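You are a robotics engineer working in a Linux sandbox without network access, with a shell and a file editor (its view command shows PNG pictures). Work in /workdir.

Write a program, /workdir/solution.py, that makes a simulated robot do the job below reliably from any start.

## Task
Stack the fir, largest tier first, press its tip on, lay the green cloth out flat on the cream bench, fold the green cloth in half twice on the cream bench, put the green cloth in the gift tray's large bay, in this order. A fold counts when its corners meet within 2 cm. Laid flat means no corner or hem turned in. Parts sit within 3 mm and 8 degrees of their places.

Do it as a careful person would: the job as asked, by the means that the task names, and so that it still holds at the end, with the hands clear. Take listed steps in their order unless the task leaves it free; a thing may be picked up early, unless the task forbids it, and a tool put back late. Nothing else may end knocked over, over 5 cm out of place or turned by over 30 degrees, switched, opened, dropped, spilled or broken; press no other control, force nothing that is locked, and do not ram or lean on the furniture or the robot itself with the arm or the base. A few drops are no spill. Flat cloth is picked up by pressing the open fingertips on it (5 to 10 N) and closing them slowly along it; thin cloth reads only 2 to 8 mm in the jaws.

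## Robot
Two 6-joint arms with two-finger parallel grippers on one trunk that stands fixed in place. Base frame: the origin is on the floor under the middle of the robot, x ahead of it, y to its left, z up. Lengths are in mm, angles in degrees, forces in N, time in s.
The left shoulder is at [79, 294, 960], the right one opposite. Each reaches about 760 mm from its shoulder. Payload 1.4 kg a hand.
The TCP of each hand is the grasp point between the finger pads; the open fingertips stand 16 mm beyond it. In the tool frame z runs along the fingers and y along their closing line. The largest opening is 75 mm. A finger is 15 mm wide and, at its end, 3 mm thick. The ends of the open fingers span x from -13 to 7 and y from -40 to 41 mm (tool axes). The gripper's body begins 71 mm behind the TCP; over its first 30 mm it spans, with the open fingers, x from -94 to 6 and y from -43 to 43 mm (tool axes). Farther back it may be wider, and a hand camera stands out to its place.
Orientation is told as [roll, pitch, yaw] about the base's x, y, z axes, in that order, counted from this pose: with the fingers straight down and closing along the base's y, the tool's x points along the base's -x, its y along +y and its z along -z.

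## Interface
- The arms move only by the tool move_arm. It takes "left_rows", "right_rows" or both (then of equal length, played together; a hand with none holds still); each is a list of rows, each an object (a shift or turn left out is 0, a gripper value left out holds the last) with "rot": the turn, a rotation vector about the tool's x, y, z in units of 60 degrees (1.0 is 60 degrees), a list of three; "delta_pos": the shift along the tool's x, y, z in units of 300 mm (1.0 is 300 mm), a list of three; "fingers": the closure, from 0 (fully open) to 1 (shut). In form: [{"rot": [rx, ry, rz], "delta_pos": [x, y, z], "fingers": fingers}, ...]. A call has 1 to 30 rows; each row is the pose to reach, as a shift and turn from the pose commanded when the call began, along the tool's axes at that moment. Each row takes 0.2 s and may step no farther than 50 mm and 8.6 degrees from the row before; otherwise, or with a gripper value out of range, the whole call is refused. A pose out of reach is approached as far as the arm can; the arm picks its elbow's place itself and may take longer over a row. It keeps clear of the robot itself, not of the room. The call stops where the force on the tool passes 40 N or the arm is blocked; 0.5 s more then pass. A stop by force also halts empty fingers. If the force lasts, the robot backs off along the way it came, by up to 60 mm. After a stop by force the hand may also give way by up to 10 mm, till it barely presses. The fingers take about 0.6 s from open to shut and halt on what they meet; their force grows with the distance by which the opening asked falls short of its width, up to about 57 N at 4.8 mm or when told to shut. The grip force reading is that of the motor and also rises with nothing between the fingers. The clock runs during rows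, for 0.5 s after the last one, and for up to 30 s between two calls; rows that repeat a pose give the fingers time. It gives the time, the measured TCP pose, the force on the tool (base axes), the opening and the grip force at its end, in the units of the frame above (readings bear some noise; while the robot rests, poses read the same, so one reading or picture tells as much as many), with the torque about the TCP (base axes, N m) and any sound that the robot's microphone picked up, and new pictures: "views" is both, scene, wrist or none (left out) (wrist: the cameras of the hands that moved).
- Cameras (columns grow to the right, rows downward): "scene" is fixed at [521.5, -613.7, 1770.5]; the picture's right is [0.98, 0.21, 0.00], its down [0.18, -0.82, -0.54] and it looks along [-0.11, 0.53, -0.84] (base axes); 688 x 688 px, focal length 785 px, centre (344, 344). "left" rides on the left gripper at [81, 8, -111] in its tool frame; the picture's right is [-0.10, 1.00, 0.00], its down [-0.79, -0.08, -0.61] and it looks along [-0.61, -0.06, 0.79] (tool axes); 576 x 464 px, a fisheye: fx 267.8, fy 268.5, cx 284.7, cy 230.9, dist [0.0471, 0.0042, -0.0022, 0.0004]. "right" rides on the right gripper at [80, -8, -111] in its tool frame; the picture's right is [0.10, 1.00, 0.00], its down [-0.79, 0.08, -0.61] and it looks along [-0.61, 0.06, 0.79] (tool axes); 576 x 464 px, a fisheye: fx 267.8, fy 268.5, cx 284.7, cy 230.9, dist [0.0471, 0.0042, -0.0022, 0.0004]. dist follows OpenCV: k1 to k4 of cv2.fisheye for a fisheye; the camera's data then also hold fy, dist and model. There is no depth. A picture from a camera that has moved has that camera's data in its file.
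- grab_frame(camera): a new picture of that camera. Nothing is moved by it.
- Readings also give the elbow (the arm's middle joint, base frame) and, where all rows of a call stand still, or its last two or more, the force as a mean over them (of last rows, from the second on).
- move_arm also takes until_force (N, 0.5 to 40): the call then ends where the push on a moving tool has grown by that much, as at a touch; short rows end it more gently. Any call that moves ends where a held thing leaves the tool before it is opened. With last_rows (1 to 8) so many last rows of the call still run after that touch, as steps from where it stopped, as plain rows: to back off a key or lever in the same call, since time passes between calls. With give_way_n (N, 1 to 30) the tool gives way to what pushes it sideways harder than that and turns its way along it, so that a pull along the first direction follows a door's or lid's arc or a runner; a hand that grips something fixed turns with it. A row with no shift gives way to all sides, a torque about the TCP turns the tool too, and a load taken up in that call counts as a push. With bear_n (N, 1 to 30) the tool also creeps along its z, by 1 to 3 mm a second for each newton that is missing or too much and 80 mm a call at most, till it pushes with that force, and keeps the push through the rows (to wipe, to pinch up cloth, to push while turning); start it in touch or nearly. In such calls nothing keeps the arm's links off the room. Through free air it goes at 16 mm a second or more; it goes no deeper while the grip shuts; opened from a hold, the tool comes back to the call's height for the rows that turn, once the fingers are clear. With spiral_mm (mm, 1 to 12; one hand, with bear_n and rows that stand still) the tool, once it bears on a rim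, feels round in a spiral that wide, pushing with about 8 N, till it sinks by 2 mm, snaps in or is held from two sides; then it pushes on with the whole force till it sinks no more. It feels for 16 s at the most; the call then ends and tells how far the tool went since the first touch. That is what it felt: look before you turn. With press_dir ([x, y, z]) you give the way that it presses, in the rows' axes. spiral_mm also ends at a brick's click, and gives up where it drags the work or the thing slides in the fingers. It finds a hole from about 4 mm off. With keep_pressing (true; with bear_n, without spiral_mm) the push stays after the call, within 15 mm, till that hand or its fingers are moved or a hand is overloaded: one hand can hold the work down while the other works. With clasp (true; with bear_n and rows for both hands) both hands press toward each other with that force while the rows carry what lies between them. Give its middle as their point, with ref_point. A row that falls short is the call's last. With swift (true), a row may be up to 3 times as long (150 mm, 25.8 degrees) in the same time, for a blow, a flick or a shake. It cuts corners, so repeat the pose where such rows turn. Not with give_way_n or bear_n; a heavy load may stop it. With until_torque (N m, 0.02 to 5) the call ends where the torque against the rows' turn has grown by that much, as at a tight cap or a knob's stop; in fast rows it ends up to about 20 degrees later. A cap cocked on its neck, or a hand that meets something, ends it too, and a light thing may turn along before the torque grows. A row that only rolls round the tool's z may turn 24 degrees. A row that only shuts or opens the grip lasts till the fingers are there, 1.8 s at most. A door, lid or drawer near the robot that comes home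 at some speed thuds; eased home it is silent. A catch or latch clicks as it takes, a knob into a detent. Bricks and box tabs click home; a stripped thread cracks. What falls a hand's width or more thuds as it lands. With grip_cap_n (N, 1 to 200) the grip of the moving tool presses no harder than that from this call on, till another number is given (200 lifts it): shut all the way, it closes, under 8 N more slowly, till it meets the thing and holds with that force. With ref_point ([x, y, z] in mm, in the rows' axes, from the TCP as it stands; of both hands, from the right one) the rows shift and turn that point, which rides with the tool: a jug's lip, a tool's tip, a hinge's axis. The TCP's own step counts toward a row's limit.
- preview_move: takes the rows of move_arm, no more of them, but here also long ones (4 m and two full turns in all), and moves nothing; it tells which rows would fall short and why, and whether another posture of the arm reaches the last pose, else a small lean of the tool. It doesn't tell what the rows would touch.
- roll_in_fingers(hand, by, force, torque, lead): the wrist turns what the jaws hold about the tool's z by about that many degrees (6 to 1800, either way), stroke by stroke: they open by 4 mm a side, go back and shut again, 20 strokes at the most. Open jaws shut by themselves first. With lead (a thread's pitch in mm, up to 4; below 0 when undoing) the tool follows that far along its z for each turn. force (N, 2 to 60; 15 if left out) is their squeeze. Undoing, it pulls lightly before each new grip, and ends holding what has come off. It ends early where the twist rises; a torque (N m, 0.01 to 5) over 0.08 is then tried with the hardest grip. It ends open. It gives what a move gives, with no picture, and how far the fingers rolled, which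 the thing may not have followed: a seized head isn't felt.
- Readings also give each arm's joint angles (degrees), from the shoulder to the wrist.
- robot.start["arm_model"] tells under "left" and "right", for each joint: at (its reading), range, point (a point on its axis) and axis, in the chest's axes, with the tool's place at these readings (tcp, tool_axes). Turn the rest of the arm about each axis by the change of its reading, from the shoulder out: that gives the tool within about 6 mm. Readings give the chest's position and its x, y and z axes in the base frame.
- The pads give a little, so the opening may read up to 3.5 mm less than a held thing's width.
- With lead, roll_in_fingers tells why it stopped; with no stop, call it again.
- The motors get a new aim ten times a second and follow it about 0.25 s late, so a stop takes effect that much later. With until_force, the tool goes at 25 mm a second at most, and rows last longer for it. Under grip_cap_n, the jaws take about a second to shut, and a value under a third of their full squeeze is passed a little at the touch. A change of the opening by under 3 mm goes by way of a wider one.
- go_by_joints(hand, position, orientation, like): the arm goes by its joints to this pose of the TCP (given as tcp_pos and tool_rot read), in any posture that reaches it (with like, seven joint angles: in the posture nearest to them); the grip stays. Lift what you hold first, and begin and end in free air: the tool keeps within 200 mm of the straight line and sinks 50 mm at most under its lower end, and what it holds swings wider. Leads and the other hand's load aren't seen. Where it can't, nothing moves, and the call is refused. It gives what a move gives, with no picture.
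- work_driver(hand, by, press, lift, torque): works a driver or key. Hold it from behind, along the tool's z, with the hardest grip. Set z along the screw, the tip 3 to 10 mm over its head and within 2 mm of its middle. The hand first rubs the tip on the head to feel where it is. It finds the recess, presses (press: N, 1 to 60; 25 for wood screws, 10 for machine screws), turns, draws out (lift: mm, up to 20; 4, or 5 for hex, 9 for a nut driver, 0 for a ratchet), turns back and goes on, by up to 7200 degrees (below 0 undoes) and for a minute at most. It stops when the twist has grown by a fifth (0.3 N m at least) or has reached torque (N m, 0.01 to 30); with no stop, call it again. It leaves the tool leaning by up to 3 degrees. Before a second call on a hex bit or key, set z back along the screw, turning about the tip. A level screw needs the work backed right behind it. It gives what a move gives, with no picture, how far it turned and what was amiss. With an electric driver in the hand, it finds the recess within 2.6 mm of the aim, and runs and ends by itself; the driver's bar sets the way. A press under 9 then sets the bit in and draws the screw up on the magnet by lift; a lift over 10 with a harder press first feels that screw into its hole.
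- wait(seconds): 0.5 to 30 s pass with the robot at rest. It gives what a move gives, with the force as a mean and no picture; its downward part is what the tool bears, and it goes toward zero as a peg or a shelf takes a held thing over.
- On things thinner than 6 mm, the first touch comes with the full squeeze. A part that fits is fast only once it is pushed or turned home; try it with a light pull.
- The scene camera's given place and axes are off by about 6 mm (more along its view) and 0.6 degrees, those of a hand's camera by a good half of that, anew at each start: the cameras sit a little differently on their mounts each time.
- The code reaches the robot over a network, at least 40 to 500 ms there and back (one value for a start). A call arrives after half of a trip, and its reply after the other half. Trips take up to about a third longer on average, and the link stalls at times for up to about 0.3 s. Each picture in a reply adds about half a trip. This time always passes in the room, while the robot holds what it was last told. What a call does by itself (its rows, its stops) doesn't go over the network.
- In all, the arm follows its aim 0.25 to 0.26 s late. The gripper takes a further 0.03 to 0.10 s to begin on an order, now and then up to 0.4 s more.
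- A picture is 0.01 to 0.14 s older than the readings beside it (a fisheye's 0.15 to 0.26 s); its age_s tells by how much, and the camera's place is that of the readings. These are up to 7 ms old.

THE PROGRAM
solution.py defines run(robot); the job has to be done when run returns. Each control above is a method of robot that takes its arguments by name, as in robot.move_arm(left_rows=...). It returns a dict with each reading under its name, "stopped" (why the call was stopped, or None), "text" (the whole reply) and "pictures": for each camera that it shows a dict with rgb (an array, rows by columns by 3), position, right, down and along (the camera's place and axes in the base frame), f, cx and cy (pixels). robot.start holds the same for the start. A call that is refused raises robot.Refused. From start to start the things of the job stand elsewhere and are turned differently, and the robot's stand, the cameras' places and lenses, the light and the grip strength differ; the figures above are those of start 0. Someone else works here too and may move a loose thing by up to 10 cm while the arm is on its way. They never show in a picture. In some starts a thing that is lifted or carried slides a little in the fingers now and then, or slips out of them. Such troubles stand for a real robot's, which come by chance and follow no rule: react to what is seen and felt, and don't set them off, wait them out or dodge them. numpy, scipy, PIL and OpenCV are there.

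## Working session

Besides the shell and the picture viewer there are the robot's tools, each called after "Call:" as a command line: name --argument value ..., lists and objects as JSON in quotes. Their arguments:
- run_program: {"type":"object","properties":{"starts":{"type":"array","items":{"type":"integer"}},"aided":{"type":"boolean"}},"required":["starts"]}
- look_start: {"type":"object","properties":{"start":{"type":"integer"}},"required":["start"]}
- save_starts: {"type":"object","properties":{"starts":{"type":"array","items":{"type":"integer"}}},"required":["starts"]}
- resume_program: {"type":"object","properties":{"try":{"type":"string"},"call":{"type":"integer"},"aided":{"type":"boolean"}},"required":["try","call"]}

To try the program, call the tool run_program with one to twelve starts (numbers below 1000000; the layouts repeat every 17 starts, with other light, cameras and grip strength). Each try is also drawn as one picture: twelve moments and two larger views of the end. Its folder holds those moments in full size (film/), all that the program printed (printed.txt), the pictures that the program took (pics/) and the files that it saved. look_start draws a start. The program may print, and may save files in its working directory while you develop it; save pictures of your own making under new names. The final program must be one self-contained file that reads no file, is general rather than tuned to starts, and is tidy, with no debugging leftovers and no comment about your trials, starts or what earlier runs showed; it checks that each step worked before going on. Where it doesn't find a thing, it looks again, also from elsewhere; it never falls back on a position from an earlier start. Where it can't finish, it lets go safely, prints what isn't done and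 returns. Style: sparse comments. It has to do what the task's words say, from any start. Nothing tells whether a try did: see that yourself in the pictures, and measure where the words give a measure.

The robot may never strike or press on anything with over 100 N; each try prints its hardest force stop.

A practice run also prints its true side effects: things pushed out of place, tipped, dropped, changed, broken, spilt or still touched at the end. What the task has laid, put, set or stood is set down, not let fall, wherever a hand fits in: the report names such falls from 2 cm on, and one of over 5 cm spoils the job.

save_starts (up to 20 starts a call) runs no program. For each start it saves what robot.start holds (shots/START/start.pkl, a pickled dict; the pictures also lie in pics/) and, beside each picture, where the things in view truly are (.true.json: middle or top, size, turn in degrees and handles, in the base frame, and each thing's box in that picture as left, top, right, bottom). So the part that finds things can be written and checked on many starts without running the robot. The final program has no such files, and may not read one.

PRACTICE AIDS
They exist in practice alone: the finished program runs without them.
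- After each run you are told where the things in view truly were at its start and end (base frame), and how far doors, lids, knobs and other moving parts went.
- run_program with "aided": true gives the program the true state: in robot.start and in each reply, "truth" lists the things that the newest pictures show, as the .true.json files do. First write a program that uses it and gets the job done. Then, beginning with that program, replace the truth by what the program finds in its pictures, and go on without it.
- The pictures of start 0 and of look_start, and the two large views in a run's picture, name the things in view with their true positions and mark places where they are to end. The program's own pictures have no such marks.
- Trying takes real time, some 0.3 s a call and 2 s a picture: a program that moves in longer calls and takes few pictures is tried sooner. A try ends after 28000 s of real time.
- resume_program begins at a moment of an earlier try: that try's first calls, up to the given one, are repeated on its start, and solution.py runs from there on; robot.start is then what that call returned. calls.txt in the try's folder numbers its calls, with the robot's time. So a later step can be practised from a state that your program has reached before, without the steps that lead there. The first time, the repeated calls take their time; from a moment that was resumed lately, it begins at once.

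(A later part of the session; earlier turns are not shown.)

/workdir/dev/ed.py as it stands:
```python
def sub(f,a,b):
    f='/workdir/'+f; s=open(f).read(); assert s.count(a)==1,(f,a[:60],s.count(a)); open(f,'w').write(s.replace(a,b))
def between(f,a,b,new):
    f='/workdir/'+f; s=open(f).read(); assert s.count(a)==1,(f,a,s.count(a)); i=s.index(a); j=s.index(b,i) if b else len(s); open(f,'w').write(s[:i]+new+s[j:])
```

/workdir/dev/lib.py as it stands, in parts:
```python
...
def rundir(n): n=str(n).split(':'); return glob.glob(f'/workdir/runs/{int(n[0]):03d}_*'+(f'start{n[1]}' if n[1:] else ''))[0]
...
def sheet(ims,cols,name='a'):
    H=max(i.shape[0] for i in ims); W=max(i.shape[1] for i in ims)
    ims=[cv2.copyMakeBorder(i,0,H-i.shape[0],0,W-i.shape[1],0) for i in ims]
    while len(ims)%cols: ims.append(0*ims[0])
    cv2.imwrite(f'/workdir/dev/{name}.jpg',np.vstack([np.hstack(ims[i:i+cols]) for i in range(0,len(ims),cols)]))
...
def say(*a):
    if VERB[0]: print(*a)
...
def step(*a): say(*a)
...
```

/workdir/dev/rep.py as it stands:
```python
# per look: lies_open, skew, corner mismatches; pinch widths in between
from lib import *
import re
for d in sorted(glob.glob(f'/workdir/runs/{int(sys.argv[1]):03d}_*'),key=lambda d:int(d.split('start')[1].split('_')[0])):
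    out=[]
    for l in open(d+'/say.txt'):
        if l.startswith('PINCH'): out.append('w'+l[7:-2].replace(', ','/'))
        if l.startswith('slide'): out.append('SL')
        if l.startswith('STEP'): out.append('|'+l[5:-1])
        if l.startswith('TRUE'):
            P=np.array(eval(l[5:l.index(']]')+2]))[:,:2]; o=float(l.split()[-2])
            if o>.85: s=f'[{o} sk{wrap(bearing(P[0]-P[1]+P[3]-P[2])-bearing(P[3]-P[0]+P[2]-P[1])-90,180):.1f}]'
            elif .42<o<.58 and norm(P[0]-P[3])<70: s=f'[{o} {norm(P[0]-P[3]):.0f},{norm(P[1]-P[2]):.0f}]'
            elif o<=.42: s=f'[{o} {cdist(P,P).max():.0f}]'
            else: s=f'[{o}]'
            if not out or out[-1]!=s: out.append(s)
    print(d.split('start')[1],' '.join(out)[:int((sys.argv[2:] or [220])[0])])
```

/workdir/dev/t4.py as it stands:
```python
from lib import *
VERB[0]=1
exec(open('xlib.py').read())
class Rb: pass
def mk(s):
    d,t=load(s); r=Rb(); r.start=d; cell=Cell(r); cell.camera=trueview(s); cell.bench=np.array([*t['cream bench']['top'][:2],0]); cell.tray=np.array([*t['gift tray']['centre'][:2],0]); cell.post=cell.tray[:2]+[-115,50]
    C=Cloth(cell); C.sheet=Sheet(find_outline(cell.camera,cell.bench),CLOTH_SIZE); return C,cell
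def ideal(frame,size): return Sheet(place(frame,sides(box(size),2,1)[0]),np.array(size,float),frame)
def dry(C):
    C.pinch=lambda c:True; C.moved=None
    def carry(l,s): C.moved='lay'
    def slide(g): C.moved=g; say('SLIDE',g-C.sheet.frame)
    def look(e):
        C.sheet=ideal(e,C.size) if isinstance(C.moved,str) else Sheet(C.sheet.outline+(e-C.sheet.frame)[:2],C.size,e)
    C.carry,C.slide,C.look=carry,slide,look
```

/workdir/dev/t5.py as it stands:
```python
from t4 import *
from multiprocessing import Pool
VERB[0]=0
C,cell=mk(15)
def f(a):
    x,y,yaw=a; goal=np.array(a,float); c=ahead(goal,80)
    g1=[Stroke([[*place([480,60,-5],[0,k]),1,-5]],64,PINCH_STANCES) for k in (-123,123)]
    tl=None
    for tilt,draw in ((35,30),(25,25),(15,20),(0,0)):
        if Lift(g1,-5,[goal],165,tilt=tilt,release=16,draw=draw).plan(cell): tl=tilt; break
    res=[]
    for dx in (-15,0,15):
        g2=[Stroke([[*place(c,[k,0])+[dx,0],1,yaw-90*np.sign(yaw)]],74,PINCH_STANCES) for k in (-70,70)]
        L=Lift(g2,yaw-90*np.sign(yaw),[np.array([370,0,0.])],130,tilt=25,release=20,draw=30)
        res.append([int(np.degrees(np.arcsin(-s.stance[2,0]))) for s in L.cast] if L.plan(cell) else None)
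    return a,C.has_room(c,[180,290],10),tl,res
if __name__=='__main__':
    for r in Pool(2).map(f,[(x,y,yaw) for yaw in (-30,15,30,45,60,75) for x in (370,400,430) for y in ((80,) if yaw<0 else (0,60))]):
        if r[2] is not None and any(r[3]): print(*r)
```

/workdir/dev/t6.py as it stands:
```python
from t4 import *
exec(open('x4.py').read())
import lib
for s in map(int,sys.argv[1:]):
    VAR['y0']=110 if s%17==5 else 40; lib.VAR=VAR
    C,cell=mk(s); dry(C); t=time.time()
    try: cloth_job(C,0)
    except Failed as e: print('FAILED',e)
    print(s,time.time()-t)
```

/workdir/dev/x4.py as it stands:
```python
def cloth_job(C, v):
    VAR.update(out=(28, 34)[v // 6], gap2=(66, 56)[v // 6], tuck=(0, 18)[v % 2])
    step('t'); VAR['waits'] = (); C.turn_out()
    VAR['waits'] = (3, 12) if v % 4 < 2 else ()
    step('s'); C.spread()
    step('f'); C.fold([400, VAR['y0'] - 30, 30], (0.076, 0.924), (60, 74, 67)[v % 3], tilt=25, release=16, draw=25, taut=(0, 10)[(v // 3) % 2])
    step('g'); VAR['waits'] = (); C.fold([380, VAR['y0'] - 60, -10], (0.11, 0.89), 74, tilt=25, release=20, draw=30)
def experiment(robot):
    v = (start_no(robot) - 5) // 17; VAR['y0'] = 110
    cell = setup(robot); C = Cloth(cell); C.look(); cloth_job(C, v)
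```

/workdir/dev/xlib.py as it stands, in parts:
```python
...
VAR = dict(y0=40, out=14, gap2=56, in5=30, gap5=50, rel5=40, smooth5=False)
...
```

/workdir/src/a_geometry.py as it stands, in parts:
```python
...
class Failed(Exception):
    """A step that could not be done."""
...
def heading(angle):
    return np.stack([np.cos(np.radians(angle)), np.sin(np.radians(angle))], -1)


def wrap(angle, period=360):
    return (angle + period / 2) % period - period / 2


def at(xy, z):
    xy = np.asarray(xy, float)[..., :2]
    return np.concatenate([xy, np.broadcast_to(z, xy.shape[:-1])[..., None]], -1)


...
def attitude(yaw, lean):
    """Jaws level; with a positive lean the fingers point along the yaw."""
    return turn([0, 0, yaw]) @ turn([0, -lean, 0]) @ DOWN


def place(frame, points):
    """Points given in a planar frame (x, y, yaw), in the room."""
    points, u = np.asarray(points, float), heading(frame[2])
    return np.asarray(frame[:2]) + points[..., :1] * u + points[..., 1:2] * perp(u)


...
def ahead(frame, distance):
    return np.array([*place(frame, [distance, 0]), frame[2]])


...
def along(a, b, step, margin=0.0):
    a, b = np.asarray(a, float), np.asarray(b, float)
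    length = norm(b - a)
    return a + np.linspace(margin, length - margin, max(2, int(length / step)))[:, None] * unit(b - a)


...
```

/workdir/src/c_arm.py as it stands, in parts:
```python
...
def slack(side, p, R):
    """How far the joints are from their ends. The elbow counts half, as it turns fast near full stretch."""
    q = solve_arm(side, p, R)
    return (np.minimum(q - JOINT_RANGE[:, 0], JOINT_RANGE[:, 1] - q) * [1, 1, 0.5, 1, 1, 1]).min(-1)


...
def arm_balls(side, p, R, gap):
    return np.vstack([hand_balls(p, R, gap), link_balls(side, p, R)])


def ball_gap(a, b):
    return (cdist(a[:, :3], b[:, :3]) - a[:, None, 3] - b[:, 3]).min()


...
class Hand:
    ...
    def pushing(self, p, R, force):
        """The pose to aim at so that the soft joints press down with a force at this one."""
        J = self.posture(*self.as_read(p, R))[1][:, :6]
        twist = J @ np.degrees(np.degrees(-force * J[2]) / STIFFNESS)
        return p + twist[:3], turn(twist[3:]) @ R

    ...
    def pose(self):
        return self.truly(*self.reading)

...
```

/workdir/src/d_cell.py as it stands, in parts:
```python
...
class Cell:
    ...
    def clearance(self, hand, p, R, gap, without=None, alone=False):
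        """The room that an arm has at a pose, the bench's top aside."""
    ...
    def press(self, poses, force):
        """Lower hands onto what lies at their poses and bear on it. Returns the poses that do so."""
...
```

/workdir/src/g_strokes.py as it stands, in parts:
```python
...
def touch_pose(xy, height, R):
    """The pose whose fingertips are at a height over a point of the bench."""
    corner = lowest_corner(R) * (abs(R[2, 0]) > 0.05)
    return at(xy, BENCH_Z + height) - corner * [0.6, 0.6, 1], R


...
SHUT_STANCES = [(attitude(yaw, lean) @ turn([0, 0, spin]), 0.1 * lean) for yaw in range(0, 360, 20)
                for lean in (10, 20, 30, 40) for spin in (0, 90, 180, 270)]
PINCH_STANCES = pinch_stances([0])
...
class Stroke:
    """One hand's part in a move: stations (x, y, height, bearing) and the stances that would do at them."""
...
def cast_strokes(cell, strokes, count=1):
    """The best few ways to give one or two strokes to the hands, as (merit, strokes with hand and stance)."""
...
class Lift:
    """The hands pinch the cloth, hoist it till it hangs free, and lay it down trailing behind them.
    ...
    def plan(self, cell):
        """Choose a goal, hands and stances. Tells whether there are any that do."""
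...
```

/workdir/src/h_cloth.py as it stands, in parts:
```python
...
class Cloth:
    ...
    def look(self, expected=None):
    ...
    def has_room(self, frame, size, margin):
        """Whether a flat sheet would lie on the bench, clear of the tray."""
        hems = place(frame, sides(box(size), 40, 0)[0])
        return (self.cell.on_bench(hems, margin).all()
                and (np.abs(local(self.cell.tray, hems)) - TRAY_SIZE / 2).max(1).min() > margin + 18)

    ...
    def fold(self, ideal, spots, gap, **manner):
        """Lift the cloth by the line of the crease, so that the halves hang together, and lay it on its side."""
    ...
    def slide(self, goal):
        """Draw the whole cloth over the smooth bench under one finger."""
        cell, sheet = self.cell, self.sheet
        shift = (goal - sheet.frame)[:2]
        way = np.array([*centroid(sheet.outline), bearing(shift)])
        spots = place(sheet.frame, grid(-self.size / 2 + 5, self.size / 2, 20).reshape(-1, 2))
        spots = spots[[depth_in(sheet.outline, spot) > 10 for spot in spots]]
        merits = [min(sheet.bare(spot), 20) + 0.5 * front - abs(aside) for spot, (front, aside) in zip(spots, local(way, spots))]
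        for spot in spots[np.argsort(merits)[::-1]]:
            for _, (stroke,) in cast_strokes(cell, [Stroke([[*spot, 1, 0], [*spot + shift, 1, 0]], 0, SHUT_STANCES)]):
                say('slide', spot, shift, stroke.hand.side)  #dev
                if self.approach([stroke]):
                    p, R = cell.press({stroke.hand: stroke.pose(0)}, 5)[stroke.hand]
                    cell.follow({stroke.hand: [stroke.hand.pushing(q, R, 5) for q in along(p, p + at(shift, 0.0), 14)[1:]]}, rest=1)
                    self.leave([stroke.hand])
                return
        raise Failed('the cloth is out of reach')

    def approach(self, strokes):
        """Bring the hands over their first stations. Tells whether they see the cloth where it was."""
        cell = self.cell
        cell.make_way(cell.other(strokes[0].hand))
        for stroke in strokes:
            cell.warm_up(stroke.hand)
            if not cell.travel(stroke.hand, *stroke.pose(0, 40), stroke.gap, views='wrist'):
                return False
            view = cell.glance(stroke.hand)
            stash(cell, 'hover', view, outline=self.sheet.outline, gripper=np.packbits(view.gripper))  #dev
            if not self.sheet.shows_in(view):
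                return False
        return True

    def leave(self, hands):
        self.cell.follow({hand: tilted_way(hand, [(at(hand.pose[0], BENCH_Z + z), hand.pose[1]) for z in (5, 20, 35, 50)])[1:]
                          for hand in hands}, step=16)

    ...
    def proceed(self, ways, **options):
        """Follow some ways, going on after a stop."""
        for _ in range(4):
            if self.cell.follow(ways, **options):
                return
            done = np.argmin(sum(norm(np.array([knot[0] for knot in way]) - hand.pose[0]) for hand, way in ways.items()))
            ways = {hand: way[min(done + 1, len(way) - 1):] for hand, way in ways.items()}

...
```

```bash
cd /workdir/dev && python3 - <<'E' | sed 's/array//g; s/  */ /g' | cut -c1-200 | head -40
from t5 import *
for h,p,yaws in ((cell.right,(435,-60),(90,270)),(cell.left,(435,80),(90,270)),(cell.right,(370,-70),(90,270)),(cell.left,(310,-60),(0,180)),(cell.right,(556,-60),(0,180))):
  for yaw in yaws:
    print(h.side,p,yaw,[(l,int(slack(h.side,at(p,741.),attitude(yaw,l))),int(slack(h.side,at(p,786.),attitude(yaw,l))),int(cell.clearance(h,at(p,741.),attitude(yaw,l),74,alone=True))) for l in (-30,-20,0,20,30,40)])
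for l in (20,30,40,-20,-30):
    y=90*np.sign(l); print(l,ball_gap(arm_balls('right',*touch_pose((435,-60),1,attitude(y,l)),74),arm_balls('left',*touch_pose((435,80),1,attitude(-y,l)),74)))
E
```

```text
right (435, -60) 90 [(-30, -13, -16, 58), (-20, 4, -1, 57), (0, 22, 20, 37), (20, 32, 30, 21), (30, 33, 34, 18), (40, 30, 31, 0)]
right (435, -60) 270 [(-30, 5, 5, -22), (-20, 2, 2, -3), (0, -3, -3, 14), (20, -12, -12, 43), (30, -18, -18, 54), (40, -24, -24, 58)]
left (435, 80) 90 [(-30, 8, 8, 198), (-20, 5, 5, 188), (0, -1, -1, 133), (20, -10, -10, 74), (30, -16, -16, 45), (40, -22, -22, 20)]
left (435, 80) 270 [(-30, -11, -16, 63), (-20, 10, 5, 84), (0, 24, 23, 113), (20, 33, 32, 148), (30, 32, 33, 167), (40, 29, 30, 186)]
right (370, -70) 90 [(-30, 7, 2, 48), (-20, 21, 15, 41), (0, 33, 32, -12), (20, 27, 28, -23), (30, 23, 24, -23), (40, 20, 21, -25)]
right (370, -70) 270 [(-30, 3, 3, -44), (-20, 0, 0, -35), (0, -6, -6, 6), (20, -16, -16, 37), (30, -22, -22, 44), (40, -28, -28, 48)]
left (310, -60) 0 [(-30, -12, -17, 13), (-20, 6, 0, 15), (0, 23, 22, 16), (20, 33, 32, -21), (30, 31, 32, -37), (40, 28, 29, -32)]
left (310, -60) 180 [(-30, 2, 2, -16), (-20, 0, 0, 11), (0, -5, -5, 15), (20, -14, -14, 15), (30, -20, -20, 13), (40, -26, -26, 10)]
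right (556, -60) 0 [(-30, -82, -82, 6), (-20, -65, -66, 15), (0, -29, -31, 15), (20, 11, 9, 15), (30, 22, 21, 13), (40, 30, 29, 10)]
right (556, -60) 180 [(-30, -36, -36, 13), (-20, -36, -36, 15), (0, -38, -38, 15), (20, -42, -42, 15), (30, -48, -49, 13), (40, -66, -67, 10)]
20 -0.1318802654364788
30 33.88004441155309
40 70.87329428800433
-20 -0.30831164594921034
-30 59.40927859705715
```

```bash
cd /workdir/dev && python3 - <<'E'
from t5 import *
def g(a):
    x,y,tr=a; c=np.array(a,float)
    g2=[Stroke([[*place(c,[0,k]),1,tr]],74,PINCH_STANCES) for k in (-70,70)]
    L=Lift(g2,tr,[np.array([380,60,0.])],130,tilt=25,release=20,draw=30)
    if not L.plan(cell): return '   .'
    return '%4d'%ball_gap(*(arm_balls(s.hand.side,*s.pose(0),74) for s in L.cast))
def h(a):
    x,y,tr=a; yaw=tr-90*np.sign(tr+.1); goal=ahead(np.array([x,y,yaw]),-80)
    g1=[Stroke([[*place([480,70,-5],[0,k]),1,-5]],64,PINCH_STANCES) for k in (-123,123)]
    for tilt,draw in ((30,25),(15,20),(0,0)):
        if Lift(g1,-5,[goal],165,tilt=tilt,release=16,draw=draw).plan(cell): return '%3d'%tilt+' *'[bool(C.has_room([x,y,yaw],[180,290],0))]
    return '  . '
for tr in (-60,-45,-30,-15,15,30,45,60):
    print('%4d'%tr,' | '.join(''.join(g((x,y,tr)) for x in (410,440,470))+' /'+''.join(h((x,y,tr)) for x in (410,440,470)) for y in (30,90)))
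E
```

```text
 -60    .   .   . /  .   .   .  |    .   .   . / 15  15* 30*
 -45    .   .   . /  .   .   .  |    .   .   . / 15  15* 30*
 -30   27  27  19 /  .   .   .  |   15  15   . /  .   .   . 
 -15   18  27  27 /  .   .   .  |   27  27  34 /  .   .   . 
  15   27  27  27 /  .   .   .  |   27  27   . /  .   .   . 
  30   27  27   . /  .   .  15  |   27   .   . /  .   .   0*
  45   27  27   . / 15  15  15  |    .   .   . / 15  15* 15*
  60    .   .   . / 15  15  30  |    .   .   . / 15  15* 30*
```

```bash
cd /workdir/dev && python3 - <<'E'
from ed import *
sub('src/h_cloth.py','    def approach(self, strokes):','''    def swivel(self, goal):
        """Turn the whole cloth on the bench under a finger of each hand."""
        cell, frame = self.cell, self.sheet.frame
        frames = np.linspace(frame, [*goal[:2], frame[2] + wrap(goal[2] - frame[2] + 30, 180) - 30], 9)
        for radius, angle in itertools.product((90, 75), (90, 70, 110)):
            spot = np.clip(radius * heading(angle - frames[4, 2]), 25 - self.size / 2, self.size / 2 - 25)
            strokes = [Stroke([[*place(there, k * spot), 2, there[2]] for there in frames], 0, SHUT_STANCES) for k in (1, -1)]
            for _, cast in cast_strokes(cell, strokes):
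                say('swivel', frames[0], frames[-1], spot)  #dev
                if self.approach(cast):
                    self.rub(cast, 5)
                return
        raise Failed('the cloth cannot be turned')

    def rub(self, strokes, force):
        aims = self.cell.press({stroke.hand: stroke.pose(0) for stroke in strokes}, force)
        ways = {}
        for stroke in strokes:
            poses = map(stroke.pose, range(1, len(stroke.stations)))
            ways[stroke.hand] = [stroke.hand.pushing(p + aims[stroke.hand][0] - stroke.pose(0)[0], R, force) for p, R in poses]
        self.proceed(ways, step=10, rest=1)
        self.leave(list(ways))

    def approach(self, strokes):''')
between('src/h_cloth.py',"            for _, (stroke,) in cast_strokes(cell, [Stroke([[*spot, 1, 0]","        raise Failed('the cloth is out of reach')","""            for _, cast in cast_strokes(cell, [Stroke([[*p, 1, 0] for p in along(spot, spot + shift, 40)], 0, SHUT_STANCES)]):
                say('slide', spot, shift, cast[0].hand.side)  #dev
                if self.approach(cast):
                    self.rub(cast, 5)
                return
""")
sub('dev/t4.py',"C.carry,C.slide,C.look=carry,slide,look","C.carry,C.slide,C.look=carry,slide,look; C.approach=lambda c:True; C.rub=carry")
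between('dev/x4.py',"    step('f')","def experiment","""    step('f'); C.fold([390, VAR['y0'] + 10, -15], (0.076, 0.924), (60, 74, 67)[v % 3], tilt=30, release=16, draw=30, taut=(0, 10)[(v // 3) % 2])
    step('r'); goal = np.array([425, VAR['y0'] - 30, 0.]); C.swivel(goal); C.look(goal)
    step('g'); VAR['waits'] = (); C.fold([380, VAR['y0'] - 40, 0], (0.11, 0.89), 74, tilt=25, release=20, draw=30)
""")
E
python3 t6.py 5 | sed 's/array//g; s/  */ /g' | cut -c1-200 | grep -v margins | tail -12; ./build.sh dev/xlib.py dev/x4.py
```

```text
plan [426.4 146.2 195.9] [545. 150. 197.] [('right', ([ -0. , -25. , 105.9]), ([-19.8, -26.6, 115.7])), ('left', ([ 0. , 0. , -74.1]), ([ 0., 0., -73.]))]
 place [389.9 145.7 0.9] None 30.5
s
plan [373.2 144. 2. ] [332. 110. -5.] [('right', ([ 0., -5., 137.]), ([ 0., -5., 130.])), ('left', ([ 0., 0., 47.]), ([ 0., 0., 40.]))]
 place [508.5 148.7 2. ] None 40.0
f
plan [480.4 97. -5. ] [390. 120. -15.] [('left', ([ 0., 0., 85.]), ([-30., 0., 75.])), ('right', ([ -0., -10., 85.]), ([-30.4, -8.6, 80. ]))]
r
swivel [467.3 99.3 75. ] [425. 80. 0.] [54.8 65. ]
g
plan [425. 80. 0.] [380. 70. 0.] [('right', ([ 0., -15., 90.]), ([-25.8, -13.6, 96.5])), ('left', ([ 0., 30., 90.]), ([-28.3, 26.9, 76.3]))]
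5 5.945059776306152
1826 solution.py
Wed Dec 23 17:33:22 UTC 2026
```

Call:
run_program --starts '[5,22,39,56,73,90,107,124,141,158,175,192]' --aided true

```text
start 5: the program ran to its end; ended at 279 s after 112 calls; force stops 0; side effects: none; picture: runs/017_start5/film.png
truly, at the start (base frame, mm): largest fir tier middle [279.0, -166.0, 748.0], turned -103.0 degrees; large fir tier middle [584.0, -195.0, 748.0], turned -146.0 degrees; middle fir tier middle [373.0, -122.0, 748.0], turned 84.0 degrees; small fir tier middle [365.0, -205.0, 748.0], turned 163.0 degrees; smallest fir tier middle [511.0, -167.0, 748.0], turned 164.0 degrees; fir tip middle [296.0, -99.0, 755.0], turned 82.0 degrees; green cloth middle [413.0, 158.0, 742.0], its own corners [[284.0, 326.0, 741.0], [481.0, 115.0, 742.0], [568.0, 4.0, 741.0], [464.0, 179.0, 741.0]], 64% lying open; cream bench top [457.0, -95.0, 740.0], turned -90.0 degrees; gift tray's large bay top [432.0, -390.0, 745.0], turned -90.0 degrees; fir tree foot middle [267.0, -340.0, 809.0], turned -90.0 degrees; gift tray middle [382.0, -390.0, 755.0], turned -90.0 degrees
truly, at the end (base frame, mm): largest fir tier middle [279.0, -166.0, 748.0], turned -103.0 degrees; large fir tier middle [584.0, -195.0, 748.0], turned -146.0 degrees; middle fir tier middle [373.0, -122.0, 748.0], turned 84.0 degrees; small fir tier middle [365.0, -205.0, 748.0], turned 163.0 degrees; smallest fir tier middle [511.0, -167.0, 748.0], turned 164.0 degrees; fir tip middle [296.0, -99.0, 755.0], turned 82.0 degrees; green cloth middle [432.0, 78.0, 746.0], its own corners [[512.0, -23.0, 749.0], [484.0, 15.0, 741.0], [519.0, 39.0, 741.0], [437.0, -42.0, 741.0]], 30% lying open; cream bench top [457.0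, -95.0, 740.0], turned -90.0 degrees; gift tray's large bay top [432.0, -390.0, 745.0], turned -90.0 degrees; fir tree foot middle [267.0, -340.0, 809.0], turned -90.0 degrees; gift tray middle [382.0, -390.0, 755.0], turned -90.0 degrees

start 22: the program ran to its end; ended at 280 s after 102 calls; force stops 0; side effects: none; picture: runs/017_start22/film.png
truly, at the start (base frame, mm): largest fir tier middle [279.0, -166.0, 748.0], turned -103.0 degrees; large fir tier middle [584.0, -195.0, 748.0], turned -146.0 degrees; middle fir tier middle [373.0, -122.0, 748.0], turned 84.0 degrees; small fir tier middle [365.0, -205.0, 748.0], turned 163.0 degrees; smallest fir tier middle [511.0, -167.0, 748.0], turned 164.0 degrees; fir tip middle [296.0, -99.0, 755.0], turned 82.0 degrees; green cloth middle [413.0, 158.0, 742.0], its own corners [[284.0, 326.0, 741.0], [481.0, 115.0, 742.0], [568.0, 4.0, 741.0], [464.0, 179.0, 741.0]], 64% lying open; cream bench top [457.0, -95.0, 740.0], turned -90.0 degrees; gift tray's large bay top [432.0, -390.0, 745.0], turned -90.0 degrees; fir tree foot middle [267.0, -340.0, 809.0], turned -90.0 degrees; gift tray middle [382.0, -390.0, 755.0], turned -90.0 degrees
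truly, at the end (base frame, mm): largest fir tier middle [279.0, -166.0, 748.0], turned -103.0 degrees; large fir tier middle [584.0, -195.0, 748.0], turned -146.0 degrees; middle fir tier middle [373.0, -122.0, 748.0], turned 84.0 degrees; small fir tier middle [365.0, -205.0, 748.0], turned 163.0 degrees; smallest fir tier middle [511.0, -167.0, 748.0], turned 164.0 degrees; fir tip middle [296.0, -99.0, 755.0], turned 82.0 degrees; green cloth middle [395.0, 201.0, 757.0], its own corners [[502.0, 145.0, 745.0], [436.0, 179.0, 741.0], [405.0, 109.0, 741.0], [492.0, 111.0, 744.0]], 28% lying open; cream bench top [457.0, -95.0, 740.0], turned -90.0 degrees; gift tray's large bay top [432.0, -390.0, 745.0], turned -90.0 degrees; fir tree foot middle [267.0, -340.0, 809.0], turned -90.0 degrees; gift tray middle [382.0, -390.0, 755.0], turned -90.0 degrees

start 39: the program ran to its end; ended at 247 s after 97 calls; force stops 0; side effects: none; picture: runs/017_start39/film.png
truly, at the start (base frame, mm): largest fir tier middle [279.0, -166.0, 748.0], turned -103.0 degrees; large fir tier middle [584.0, -195.0, 748.0], turned -146.0 degrees; middle fir tier middle [373.0, -122.0, 748.0], turned 84.0 degrees; small fir tier middle [365.0, -205.0, 748.0], turned 163.0 degrees; smallest fir tier middle [511.0, -167.0, 748.0], turned 164.0 degrees; fir tip middle [296.0, -99.0, 755.0], turned 82.0 degrees; green cloth middle [413.0, 158.0, 742.0], its own corners [[284.0, 326.0, 741.0], [481.0, 115.0, 742.0], [568.0, 4.0, 741.0], [464.0, 179.0, 741.0]], 64% lying open; cream bench top [457.0, -95.0, 740.0], turned -90.0 degrees; gift tray's large bay top [432.0, -390.0, 745.0], turned -90.0 degrees; fir tree foot middle [267.0, -340.0, 809.0], turned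 -90.0 degrees; gift tray middle [382.0, -390.0, 755.0], turned -90.0 degrees
truly, at the end (base frame, mm): largest fir tier middle [279.0, -166.0, 748.0], turned -103.0 degrees; large fir tier middle [584.0, -195.0, 748.0], turned -146.0 degrees; middle fir tier middle [373.0, -122.0, 748.0], turned 84.0 degrees; small fir tier middle [365.0, -205.0, 748.0], turned 163.0 degrees; smallest fir tier middle [511.0, -167.0, 748.0], turned 164.0 degrees; fir tip middle [296.0, -99.0, 755.0], turned 82.0 degrees; green cloth middle [448.0, 77.0, 753.0], its own corners [[517.0, 34.0, 742.0], [507.0, 50.0, 749.0], [449.0, 4.0, 740.0], [492.0, -29.0, 753.0]], 28% lying open; cream bench top [457.0, -95.0, 740.0], turned -90.0 degrees; gift tray's large bay top [432.0, -390.0, 745.0], turned -90.0 degrees; fir tree foot middle [267.0, -340.0, 809.0], turned -90.0 degrees; gift tray middle [382.0, -390.0, 755.0], turned -90.0 degrees

start 56: the program ran to its end; ended at 258 s after 105 calls; force stops 0; side effects: none; picture: runs/017_start56/film.png
truly, at the start (base frame, mm): largest fir tier middle [279.0, -166.0, 748.0], turned -103.0 degrees; large fir tier middle [584.0, -195.0, 748.0], turned -146.0 degrees; middle fir tier middle [373.0, -122.0, 748.0], turned 84.0 degrees; small fir tier middle [365.0, -205.0, 748.0], turned 163.0 degrees; smallest fir tier middle [511.0, -167.0, 748.0], turned 164.0 degrees; fir tip middle [296.0, -99.0, 755.0], turned 82.0 degrees; green cloth middle [413.0, 158.0, 742.0], its own corners [[284.0, 326.0, 741.0], [481.0, 115.0, 742.0], [568.0, 4.0, 741.0], [464.0, 179.0, 741.0]], 64% lying open; cream bench top [457.0, -95.0, 740.0], turned -90.0 degrees; gift tray's large bay top [432.0, -390.0, 745.0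], turned -90.0 degrees; fir tree foot middle [267.0, -340.0, 809.0], turned -90.0 degrees; gift tray middle [382.0, -390.0, 755.0], turned -90.0 degrees
truly, at the end (base frame, mm): largest fir tier middle [279.0, -166.0, 748.0], turned -103.0 degrees; large fir tier middle [584.0, -195.0, 748.0], turned -146.0 degrees; middle fir tier middle [373.0, -122.0, 748.0], turned 84.0 degrees; small fir tier middle [365.0, -205.0, 748.0], turned 163.0 degrees; smallest fir tier middle [511.0, -167.0, 748.0], turned 164.0 degrees; fir tip middle [296.0, -99.0, 755.0], turned 82.0 degrees; green cloth middle [437.0, 84.0, 750.0], its own corners [[549.0, 86.0, 741.0], [504.0, 80.0, 741.0], [476.0, -11.0, 741.0], [475.0, -8.0, 751.0]], 27% lying open; cream bench top [457.0, -95.0, 740.0], turned -90.0 degrees; gift tray's large bay top [432.0, -390.0, 745.0], turned -90.0 degrees; fir tree foot middle [267.0, -340.0, 809.0], turned -90.0 degrees

start 73: the program ran to its end; ended at 316 s after 119 calls; force stops 0; side effects: none; picture: runs/017_start73/film.png
truly, at the start (base frame, mm): largest fir tier middle [279.0, -166.0, 748.0], turned -103.0 degrees; large fir tier middle [584.0, -195.0, 748.0], turned -146.0 degrees; middle fir tier middle [373.0, -122.0, 748.0], turned 84.0 degrees; small fir tier middle [365.0, -205.0, 748.0], turned 163.0 degrees; smallest fir tier middle [511.0, -167.0, 748.0], turned 164.0 degrees; fir tip middle [296.0, -99.0, 755.0], turned 82.0 degrees; green cloth middle [413.0, 158.0, 742.0], its own corners [[284.0, 326.0, 741.0], [481.0, 115.0, 742.0], [568.0, 4.0, 741.0], [464.0, 179.0, 741.0]], 64% lying open; cream bench top [457.0, -95.0, 740.0], turned -90.0 degrees; gift tray's large bay top [432.0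, -390.0, 745.0], turned -90.0 degrees; fir tree foot middle [267.0, -340.0, 809.0], turned -90.0 degrees; gift tray middle [382.0, -390.0, 755.0], turned -90.0 degrees
truly, at the end (base frame, mm): largest fir tier middle [279.0, -166.0, 748.0], turned -103.0 degrees; large fir tier middle [584.0, -195.0, 748.0], turned -146.0 degrees; middle fir tier middle [373.0, -122.0, 748.0], turned 84.0 degrees; small fir tier middle [365.0, -205.0, 748.0], turned 163.0 degrees; smallest fir tier middle [511.0, -167.0, 748.0], turned 164.0 degrees; fir tip middle [296.0, -99.0, 755.0], turned 82.0 degrees; green cloth middle [413.0, 87.0, 743.0], its own corners [[547.0, 9.0, 741.0], [257.0, 9.0, 742.0], [292.0, -33.0, 741.0], [584.0, 34.0, 741.0]], 51% lying open; cream bench top [457.0, -95.0, 740.0], turned -90.0 degrees; gift tray's large bay top [432.0, -390.0, 745.0], turned -90.0 degrees; fir tree foot middle [267.0, -340.0, 809.0], turned -90.0 degrees
<run_path>.Failed: the hands cannot take hold of the cloth

start 90: the program ran to its end; ended at 269 s after 108 calls; force stops 0; side effects: none; picture: runs/017_start90/film.png
truly, at the start (base frame, mm): largest fir tier middle [279.0, -166.0, 748.0], turned -103.0 degrees; large fir tier middle [584.0, -195.0, 748.0], turned -146.0 degrees; middle fir tier middle [373.0, -122.0, 748.0], turned 84.0 degrees; small fir tier middle [365.0, -205.0, 748.0], turned 163.0 degrees; smallest fir tier middle [511.0, -167.0, 748.0], turned 164.0 degrees; fir tip middle [296.0, -99.0, 755.0], turned 82.0 degrees; green cloth middle [413.0, 158.0, 742.0], its own corners [[284.0, 326.0, 741.0], [481.0, 115.0, 742.0], [568.0, 4.0, 741.0], [464.0, 179.0, 741.0]], 64% lying open; cream bench top [457.0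, -95.0, 740.0], turned -90.0 degrees; gift tray's large bay top [432.0, -390.0, 745.0], turned -90.0 degrees; fir tree foot middle [267.0, -340.0, 809.0], turned -90.0 degrees; gift tray middle [382.0, -390.0, 755.0], turned -90.0 degrees
truly, at the end (base frame, mm): largest fir tier middle [279.0, -166.0, 748.0], turned -103.0 degrees; large fir tier middle [584.0, -195.0, 748.0], turned -146.0 degrees; middle fir tier middle [373.0, -122.0, 748.0], turned 84.0 degrees; small fir tier middle [365.0, -205.0, 748.0], turned 163.0 degrees; smallest fir tier middle [511.0, -167.0, 748.0], turned 164.0 degrees; fir tip middle [296.0, -99.0, 755.0], turned 82.0 degrees; green cloth middle [438.0, 86.0, 748.0], its own corners [[554.0, 49.0, 742.0], [506.0, 70.0, 741.0], [480.0, -9.0, 741.0], [476.0, -10.0, 754.0]], 30% lying open; cream bench top [457.0, -95.0, 740.0], turned -90.0 degrees; gift tray's large bay top [432.0, -390.0, 745.0], turned -90.0 degrees; fir tree foot middle [267.0, -340.0, 809.0], turned -90.0 degrees; gift tray middle [382.0, -390.0, 755.0], turned -90.0 degrees

start 107: the program ran to its end; ended at 294 s after 111 calls; force stops 0; side effects: none; picture: runs/017_start107/film.png
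truly, at the start (base frame, mm): largest fir tier middle [279.0, -166.0, 748.0], turned -103.0 degrees; large fir tier middle [584.0, -195.0, 748.0], turned -146.0 degrees; middle fir tier middle [373.0, -122.0, 748.0], turned 84.0 degrees; small fir tier middle [365.0, -205.0, 748.0], turned 163.0 degrees; smallest fir tier middle [511.0, -167.0, 748.0], turned 164.0 degrees; fir tip middle [296.0, -99.0, 755.0], turned 82.0 degrees; green cloth middle [413.0, 158.0, 742.0], its own corners [[284.0, 326.0, 741.0], [481.0, 115.0, 742.0], [568.0, 4.0, 741.0], [464.0, 179.0, 741.0]], 64% lying open; cream bench top [457.0, -95.0, 740.0], turned -90.0 degrees; gift tray's large bay top [432.0, -390.0, 745.0], turned -90.0 degrees; fir tree foot middle [267.0, -340.0, 809.0], turned -90.0 degrees; gift tray middle [382.0, -390.0, 755.0], turned -90.0 degrees
truly, at the end (base frame, mm): largest fir tier middle [279.0, -166.0, 748.0], turned -103.0 degrees; large fir tier middle [584.0, -195.0, 748.0], turned -146.0 degrees; middle fir tier middle [373.0, -122.0, 748.0], turned 84.0 degrees; small fir tier middle [365.0, -205.0, 748.0], turned 163.0 degrees; smallest fir tier middle [511.0, -167.0, 748.0], turned 164.0 degrees; fir tip middle [296.0, -99.0, 755.0], turned 82.0 degrees; green cloth middle [426.0, 88.0, 749.0], its own corners [[518.0, 88.0, 741.0], [458.0, 99.0, 740.0], [466.0, -26.0, 741.0], [479.0, 6.0, 741.0]], 27% lying open; cream bench top [457.0, -95.0, 740.0], turned -90.0 degrees; gift tray's large bay top [432.0, -390.0, 745.0], turned -90.0 degrees

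start 124: the program ran to its end; ended at 241 s after 103 calls; force stops 0; side effects: none; picture: runs/017_start124/film.png
truly, at the start (base frame, mm): largest fir tier middle [279.0, -166.0, 748.0], turned -103.0 degrees; large fir tier middle [584.0, -195.0, 748.0], turned -146.0 degrees; middle fir tier middle [373.0, -122.0, 748.0], turned 84.0 degrees; small fir tier middle [365.0, -205.0, 748.0], turned 163.0 degrees; smallest fir tier middle [511.0, -167.0, 748.0], turned 164.0 degrees; fir tip middle [296.0, -99.0, 755.0], turned 82.0 degrees; green cloth middle [413.0, 158.0, 742.0], its own corners [[284.0, 326.0, 741.0], [481.0, 115.0, 742.0], [568.0, 4.0, 741.0], [464.0, 179.0, 741.0]], 64% lying open; cream bench top [457.0, -95.0, 740.0], turned -90.0 degrees; gift tray's large bay top [432.0, -390.0, 745.0], turned -90.0 degrees; fir tree foot middle [267.0, -340.0, 809.0], turned -90.0 degrees; gift tray middle [382.0, -390.0, 755.0], turned -90.0 degrees
truly, at the end (base frame, mm): largest fir tier middle [279.0, -166.0, 748.0], turned -103.0 degrees; large fir tier middle [584.0, -195.0, 748.0], turned -146.0 degrees; middle fir tier middle [373.0, -122.0, 748.0], turned 84.0 degrees; small fir tier middle [365.0, -205.0, 748.0], turned 163.0 degrees; smallest fir tier middle [511.0, -167.0, 748.0], turned 164.0 degrees; fir tip middle [296.0, -99.0, 755.0], turned 82.0 degrees; green cloth middle [451.0, 91.0, 750.0], its own corners [[547.0, 81.0, 741.0], [455.0, 41.0, 741.0], [502.0, 26.0, 741.0], [486.0, -23.0, 754.0]], 32% lying open; cream bench top [457.0, -95.0, 740.0], turned -90.0 degrees; gift tray's large bay top [432.0, -390.0, 745.0], turned -90.0 degrees; fir tree foot middle [267.0, -340.0, 809.0], turned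 -90.0 degrees; gift tray middle [382.0, -390.0, 755.0], turned -90.0 degrees

start 141: the program ran to its end; ended at 281 s after 104 calls; force stops 0; side effects: none; picture: runs/017_start141/film.png
truly, at the start (base frame, mm): largest fir tier middle [279.0, -166.0, 748.0], turned -103.0 degrees; large fir tier middle [584.0, -195.0, 748.0], turned -146.0 degrees; middle fir tier middle [373.0, -122.0, 748.0], turned 84.0 degrees; small fir tier middle [365.0, -205.0, 748.0], turned 163.0 degrees; smallest fir tier middle [511.0, -167.0, 748.0], turned 164.0 degrees; fir tip middle [296.0, -99.0, 755.0], turned 82.0 degrees; green cloth middle [413.0, 158.0, 742.0], its own corners [[284.0, 326.0, 741.0], [481.0, 115.0, 742.0], [568.0, 4.0, 741.0], [464.0, 179.0, 741.0]], 64% lying open; cream bench top [457.0, -95.0, 740.0], turned -90.0 degrees; gift tray's large bay top [432.0, -390.0, 745.0], turned -90.0 degrees; fir tree foot middle [267.0, -340.0, 809.0], turned -90.0 degrees; gift tray middle [382.0, -390.0, 755.0], turned -90.0 degrees
truly, at the end (base frame, mm): largest fir tier middle [279.0, -166.0, 748.0], turned -103.0 degrees; large fir tier middle [584.0, -195.0, 748.0], turned -146.0 degrees; middle fir tier middle [373.0, -122.0, 748.0], turned 84.0 degrees; small fir tier middle [365.0, -205.0, 748.0], turned 163.0 degrees; smallest fir tier middle [511.0, -167.0, 748.0], turned 164.0 degrees; fir tip middle [296.0, -99.0, 755.0], turned 82.0 degrees; green cloth middle [431.0, 81.0, 749.0], its own corners [[486.0, -43.0, 741.0], [473.0, -8.0, 741.0], [511.0, 44.0, 741.0], [482.0, 10.0, 760.0]], 28% lying open; cream bench top [457.0, -95.0, 740.0], turned -90.0 degrees; gift tray's large bay top [432.0, -390.0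, 745.0], turned -90.0 degrees; fir tree foot middle [267.0, -340.0, 809.0], turned -90.0 degrees; gift tray middle [382.0, -390.0, 755.0], turned -90.0 degrees

start 158: the program ran to its end; ended at 312 s after 120 calls; force stops 0; side effects: none; picture: runs/017_start158/film.png
truly, at the start (base frame, mm): largest fir tier middle [279.0, -166.0, 748.0], turned -103.0 degrees; large fir tier middle [584.0, -195.0, 748.0], turned -146.0 degrees; middle fir tier middle [373.0, -122.0, 748.0], turned 84.0 degrees; small fir tier middle [365.0, -205.0, 748.0], turned 163.0 degrees; smallest fir tier middle [511.0, -167.0, 748.0], turned 164.0 degrees; fir tip middle [296.0, -99.0, 755.0], turned 82.0 degrees; green cloth middle [413.0, 158.0, 742.0], its own corners [[284.0, 326.0, 741.0], [481.0, 115.0, 742.0], [568.0, 4.0, 741.0], [464.0, 179.0, 741.0]], 64% lying open; cream bench top [457.0, -95.0, 740.0], turned -90.0 degrees; gift tray's large bay top [432.0, -390.0, 745.0], turned -90.0 degrees; fir tree foot middle [267.0, -340.0, 809.0], turned -90.0 degrees; gift tray middle [382.0, -390.0, 755.0], turned -90.0 degrees
truly, at the end (base frame, mm): largest fir tier middle [279.0, -166.0, 748.0], turned -103.0 degrees; large fir tier middle [584.0, -195.0, 748.0], turned -146.0 degrees; middle fir tier middle [373.0, -122.0, 748.0], turned 84.0 degrees; small fir tier middle [365.0, -205.0, 748.0], turned 163.0 degrees; smallest fir tier middle [511.0, -167.0, 748.0], turned 164.0 degrees; fir tip middle [296.0, -99.0, 755.0], turned 82.0 degrees; green cloth middle [442.0, 89.0, 749.0], its own corners [[562.0, 116.0, 741.0], [516.0, 70.0, 741.0], [474.0, -41.0, 741.0], [482.0, -2.0, 741.0]], 33% lying open; cream bench top [457.0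, -95.0, 740.0], turned -90.0 degrees; gift tray's large bay top [432.0, -390.0, 745.0], turned -90.0 degrees; fir tree foot middle [267.0, -340.0, 809.0], turned -90.0 degrees; gift tray middle [382.0, -390.0, 755.0], turned -90.0 degrees

start 175: the program ran to its end; ended at 263 s after 111 calls; force stops 0; side effects: none; picture: runs/017_start175/film.png
truly, at the start (base frame, mm): largest fir tier middle [279.0, -166.0, 748.0], turned -103.0 degrees; large fir tier middle [584.0, -195.0, 748.0], turned -146.0 degrees; middle fir tier middle [373.0, -122.0, 748.0], turned 84.0 degrees; small fir tier middle [365.0, -205.0, 748.0], turned 163.0 degrees; smallest fir tier middle [511.0, -167.0, 748.0], turned 164.0 degrees; fir tip middle [296.0, -99.0, 755.0], turned 82.0 degrees; green cloth middle [413.0, 158.0, 742.0], its own corners [[284.0, 326.0, 741.0], [481.0, 115.0, 742.0], [568.0, 4.0, 741.0], [464.0, 179.0, 741.0]], 64% lying open; cream bench top [457.0, -95.0, 740.0], turned -90.0 degrees; gift tray's large bay top [432.0, -390.0, 745.0], turned -90.0 degrees; fir tree foot middle [267.0, -340.0, 809.0], turned -90.0 degrees; gift tray middle [382.0, -390.0, 755.0], turned -90.0 degrees
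truly, at the end (base frame, mm): largest fir tier middle [279.0, -166.0, 748.0], turned -103.0 degrees; large fir tier middle [584.0, -195.0, 748.0], turned -146.0 degrees; middle fir tier middle [373.0, -122.0, 748.0], turned 84.0 degrees; small fir tier middle [365.0, -205.0, 748.0], turned 163.0 degrees; smallest fir tier middle [511.0, -167.0, 748.0], turned 164.0 degrees; fir tip middle [296.0, -99.0, 755.0], turned 82.0 degrees; green cloth middle [444.0, 36.0, 753.0], its own corners [[547.0, -24.0, 741.0], [351.0, 29.0, 747.0], [491.0, -67.0, 741.0], [466.0, -45.0, 741.0]], 29% lying open; cream bench top [457.0, -95.0, 740.0], turned -90.0 degrees; gift tray's large bay top [432.0, -390.0, 745.0], turned -90.0 degrees; fir tree foot middle [267.0, -340.0, 809.0], turned -90.0 degrees; gift tray middle [382.0, -390.0, 755.0], turned -90.0 degrees

start 192: the program ran to its end; ended at 322 s after 127 calls; force stops 0; side effects: none; picture: runs/017_start192/film.png
truly, at the start (base frame, mm): largest fir tier middle [279.0, -166.0, 748.0], turned -103.0 degrees; large fir tier middle [584.0, -195.0, 748.0], turned -146.0 degrees; middle fir tier middle [373.0, -122.0, 748.0], turned 84.0 degrees; small fir tier middle [365.0, -205.0, 748.0], turned 163.0 degrees; smallest fir tier middle [511.0, -167.0, 748.0], turned 164.0 degrees; fir tip middle [296.0, -99.0, 755.0], turned 82.0 degrees; green cloth middle [413.0, 158.0, 742.0], its own corners [[284.0, 326.0, 741.0], [481.0, 115.0, 742.0], [568.0, 4.0, 741.0], [464.0, 179.0, 741.0]], 64% lying open; cream bench top [457.0, -95.0, 740.0], turned -90.0 degrees; gift tray's large bay top [432.0, -390.0, 745.0], turned -90.0 degrees; fir tree foot middle [267.0, -340.0, 809.0],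 turned -90.0 degrees; gift tray middle [382.0, -390.0, 755.0], turned -90.0 degrees
truly, at the end (base frame, mm): largest fir tier middle [279.0, -166.0, 748.0], turned -103.0 degrees; large fir tier middle [584.0, -195.0, 748.0], turned -146.0 degrees; middle fir tier middle [373.0, -122.0, 748.0], turned 84.0 degrees; small fir tier middle [365.0, -205.0, 748.0], turned 163.0 degrees; smallest fir tier middle [511.0, -167.0, 748.0], turned 164.0 degrees; fir tip middle [296.0, -99.0, 755.0], turned 82.0 degrees; green cloth middle [417.0, 92.0, 744.0], its own corners [[576.0, 22.0, 741.0], [289.0, -7.0, 750.0], [307.0, -24.0, 741.0], [562.0, 33.0, 748.0]], 47% lying open; cream bench top [457.0, -95.0, 740.0], turned -90.0 degrees; gift tray's large bay top [432.0, -390.0, 745.0], turned -90.0 degrees; fir tree foot middle [267.0, -340.0, 809.0], turned -90.0 degrees; gift tray middle [382.0, -390.0, 755.0], turned -90.0 degrees
<run_path>.Failed: the hands cannot take hold of the cloth
```

```bash
cd /workdir/dev; python3 rep.py 17; python3 - <<'E'
from lib import *
for n in (5,22,73,90,141,158):
    L=[l for l in open(rundir(f'17:{n}')+'/say.txt') if l.startswith('SNAP')]
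    P=[np.array(eval(l[10:])) for l in L]
    if len(P)>9: print(n,'C',*[p[2]-P[2][2] for p in P[3:5]],'D',*[p[3]-P[2][3] for p in P[3:5]],'| A-D',*[p[0]-p[3] for p in P[6:10]],'B-C',*[p[1]-p[2] for p in P[6:10]])
E
```

```text
5 [0.64] |t w2.2/2.2 [0.62] |s w1.8/0.0 w1.8/1.8 [0.9 sk22.7] |f w1.8/2.0 [0.54 39,64] |r [0.56 45,62] |g w2.7/2.9 [0.3 115]
22 [0.64] |t w2.3/1.9 [0.66] |s w1.5/1.5 [0.94 sk-7.3] |f w1.9/2.3 [0.45 54,90] |r [0.44 35,66] |g w11.0/3.8 [0.28 103]
39 [0.64] |t w2.2/2.2 [0.6] |s w1.6/0.0 w1.6/5.8 [0.96 sk9.6] |f w1.9/1.9 [0.51 28,32] |r [0.52 28,31] |g w13.1/3.2 [0.28 80]
56 [0.64] |t w2.1/2.7 [0.68] |s w2.2/0.0 w2.2/2.0 [0.92 sk2.1] |f w2.0/2.0 [0.49 41,24] |r [0.49 40,18] |g w8.4/2.2 [0.27 121]
73 [0.64] |t w2.0/1.9 [0.68] |s w1.9/1.5 [0.92 sk-7.1] |f w2.2/2.2 [0.51 45,58] |r [0.51 45,55] |g [0.51 45,55]
90 [0.64] |t w2.2/2.2 [0.64] |s w1.9/0.0 w1.9/2.2 [0.98 sk6.9] |f w1.9/2.2 [0.51 29,15] |r [0.53 29,14] |g w12.2/8.4 [0.3 97]
107 [0.64] |t w2.2/2.9 [0.67] |s w1.9/0.0 w1.9/1.9 [0.89 sk13.5] |f w7.7/0.0 w7.7/1.9 [0.51 37,52] |r [0.51 26,51] |g w2.2/3.2 [0.27 126]
124 [0.64] |t w2.1/2.1 [0.64] |s w1.8/0.0 w1.8/1.8 [0.92 sk1.9] |f w2.1/2.4 [0.48 59,67] |r [0.47 62,69] |g w11.9/2.1 [0.32 121]
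141 [0.64] |t w6.9/2.3 [0.61] |s w1.7/1.7 [0.93 sk2.7] |f w2.0/2.0 [0.57 41,91] |r [0.56 41,89] |g w2.3/2.6 [0.28 91]
158 [0.64] |t w2.4/2.0 [0.65] |s w1.4/0.0 w1.4/2.0 [0.89 sk9.9] |f w0.0/2.0 w1.7/2.0 [0.48 53,56] |r [0.49 33,45] |g w2.4/4.1 [0.33 180]
175 [0.64] |t w2.0/2.0 [0.65] |s w1.7/0.0 w1.7/6.1 [0.92 sk18.1] |f w2.0/2.0 [0.52 17,17] |r [0.52 18,16] |g w8.5/0.0 w8.5/0.0 w8.5/1.4 [0.29 203]
192 [0.64] |t w2.1/2.0 [0.65] |s w1.8/0.0 w1.8/1.9 [0.92 sk5.7] |f w2.0/2.2 [0.47 24,16] |r [0.48 24,12] |g w3.1/0.0 w3.1/0.0 w3.1/0.0 [0.47 18,25]
5 C [ 7 -2  0] [ 8 -2  0] D [10  1 -1] [10  1 -1] | A-D [-11  42  -4] [ 1 37 -5] [ 1 38 -5] [-2 38  7] B-C [-13  41 -38] [-13  41 -38] [-12  41 -39] [50 40  0]
22 C [13 -8 -1] [12 -7 -1] D [ 5 -1  0] [ 4 -2  0] | A-D [-37 -42 -53] [-27 -45 -52] [-27 -44 -52] [ 13 -54   5] B-C [-22  15  -3] [-21  16  -2] [-21  16  -2] [-74  41   0]
73 C [16 -3 -1] [15 -2 -3] D [10  0  0] [11  1  0] | A-D [-33 -21 -18] [-34 -20 -17] [-34 -20 -16] [ 14 -46   0] B-C [-31 -26  46] [-34 -25  45] [-33 -25  45] [-56 -23   1]
90 C [13 -1 -1] [13  0 -1] D [15 -1  0] [14  0  0] | A-D [  0  30 -13] [ -1  30 -13] [ -1  30 -13] [ 20  20 -13] B-C [-5 24  9] [-4 24  8] [-4 24  8] [-9 11 -2]
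141 C [ 5  1 -1] [ 5  0 -1] D [1 6 1] [2 5 0] | A-D [-11  41 -26] [-11  41 -25] [-10  41 -25] [27 30 -2] B-C [-13  52 -79] [-19  54 -79] [-20  53 -79] [87 30  0]
158 C [10 -3  0] [10 -4  1] D [7 5 0] [8 4 0] | A-D [-38 -40 -24] [-33 -40 -24] [-33 -41 -24] [ -1 -52   0] B-C [-54  21  57] [-58  22  58] [-58  21  57] [-56  21   0]
```

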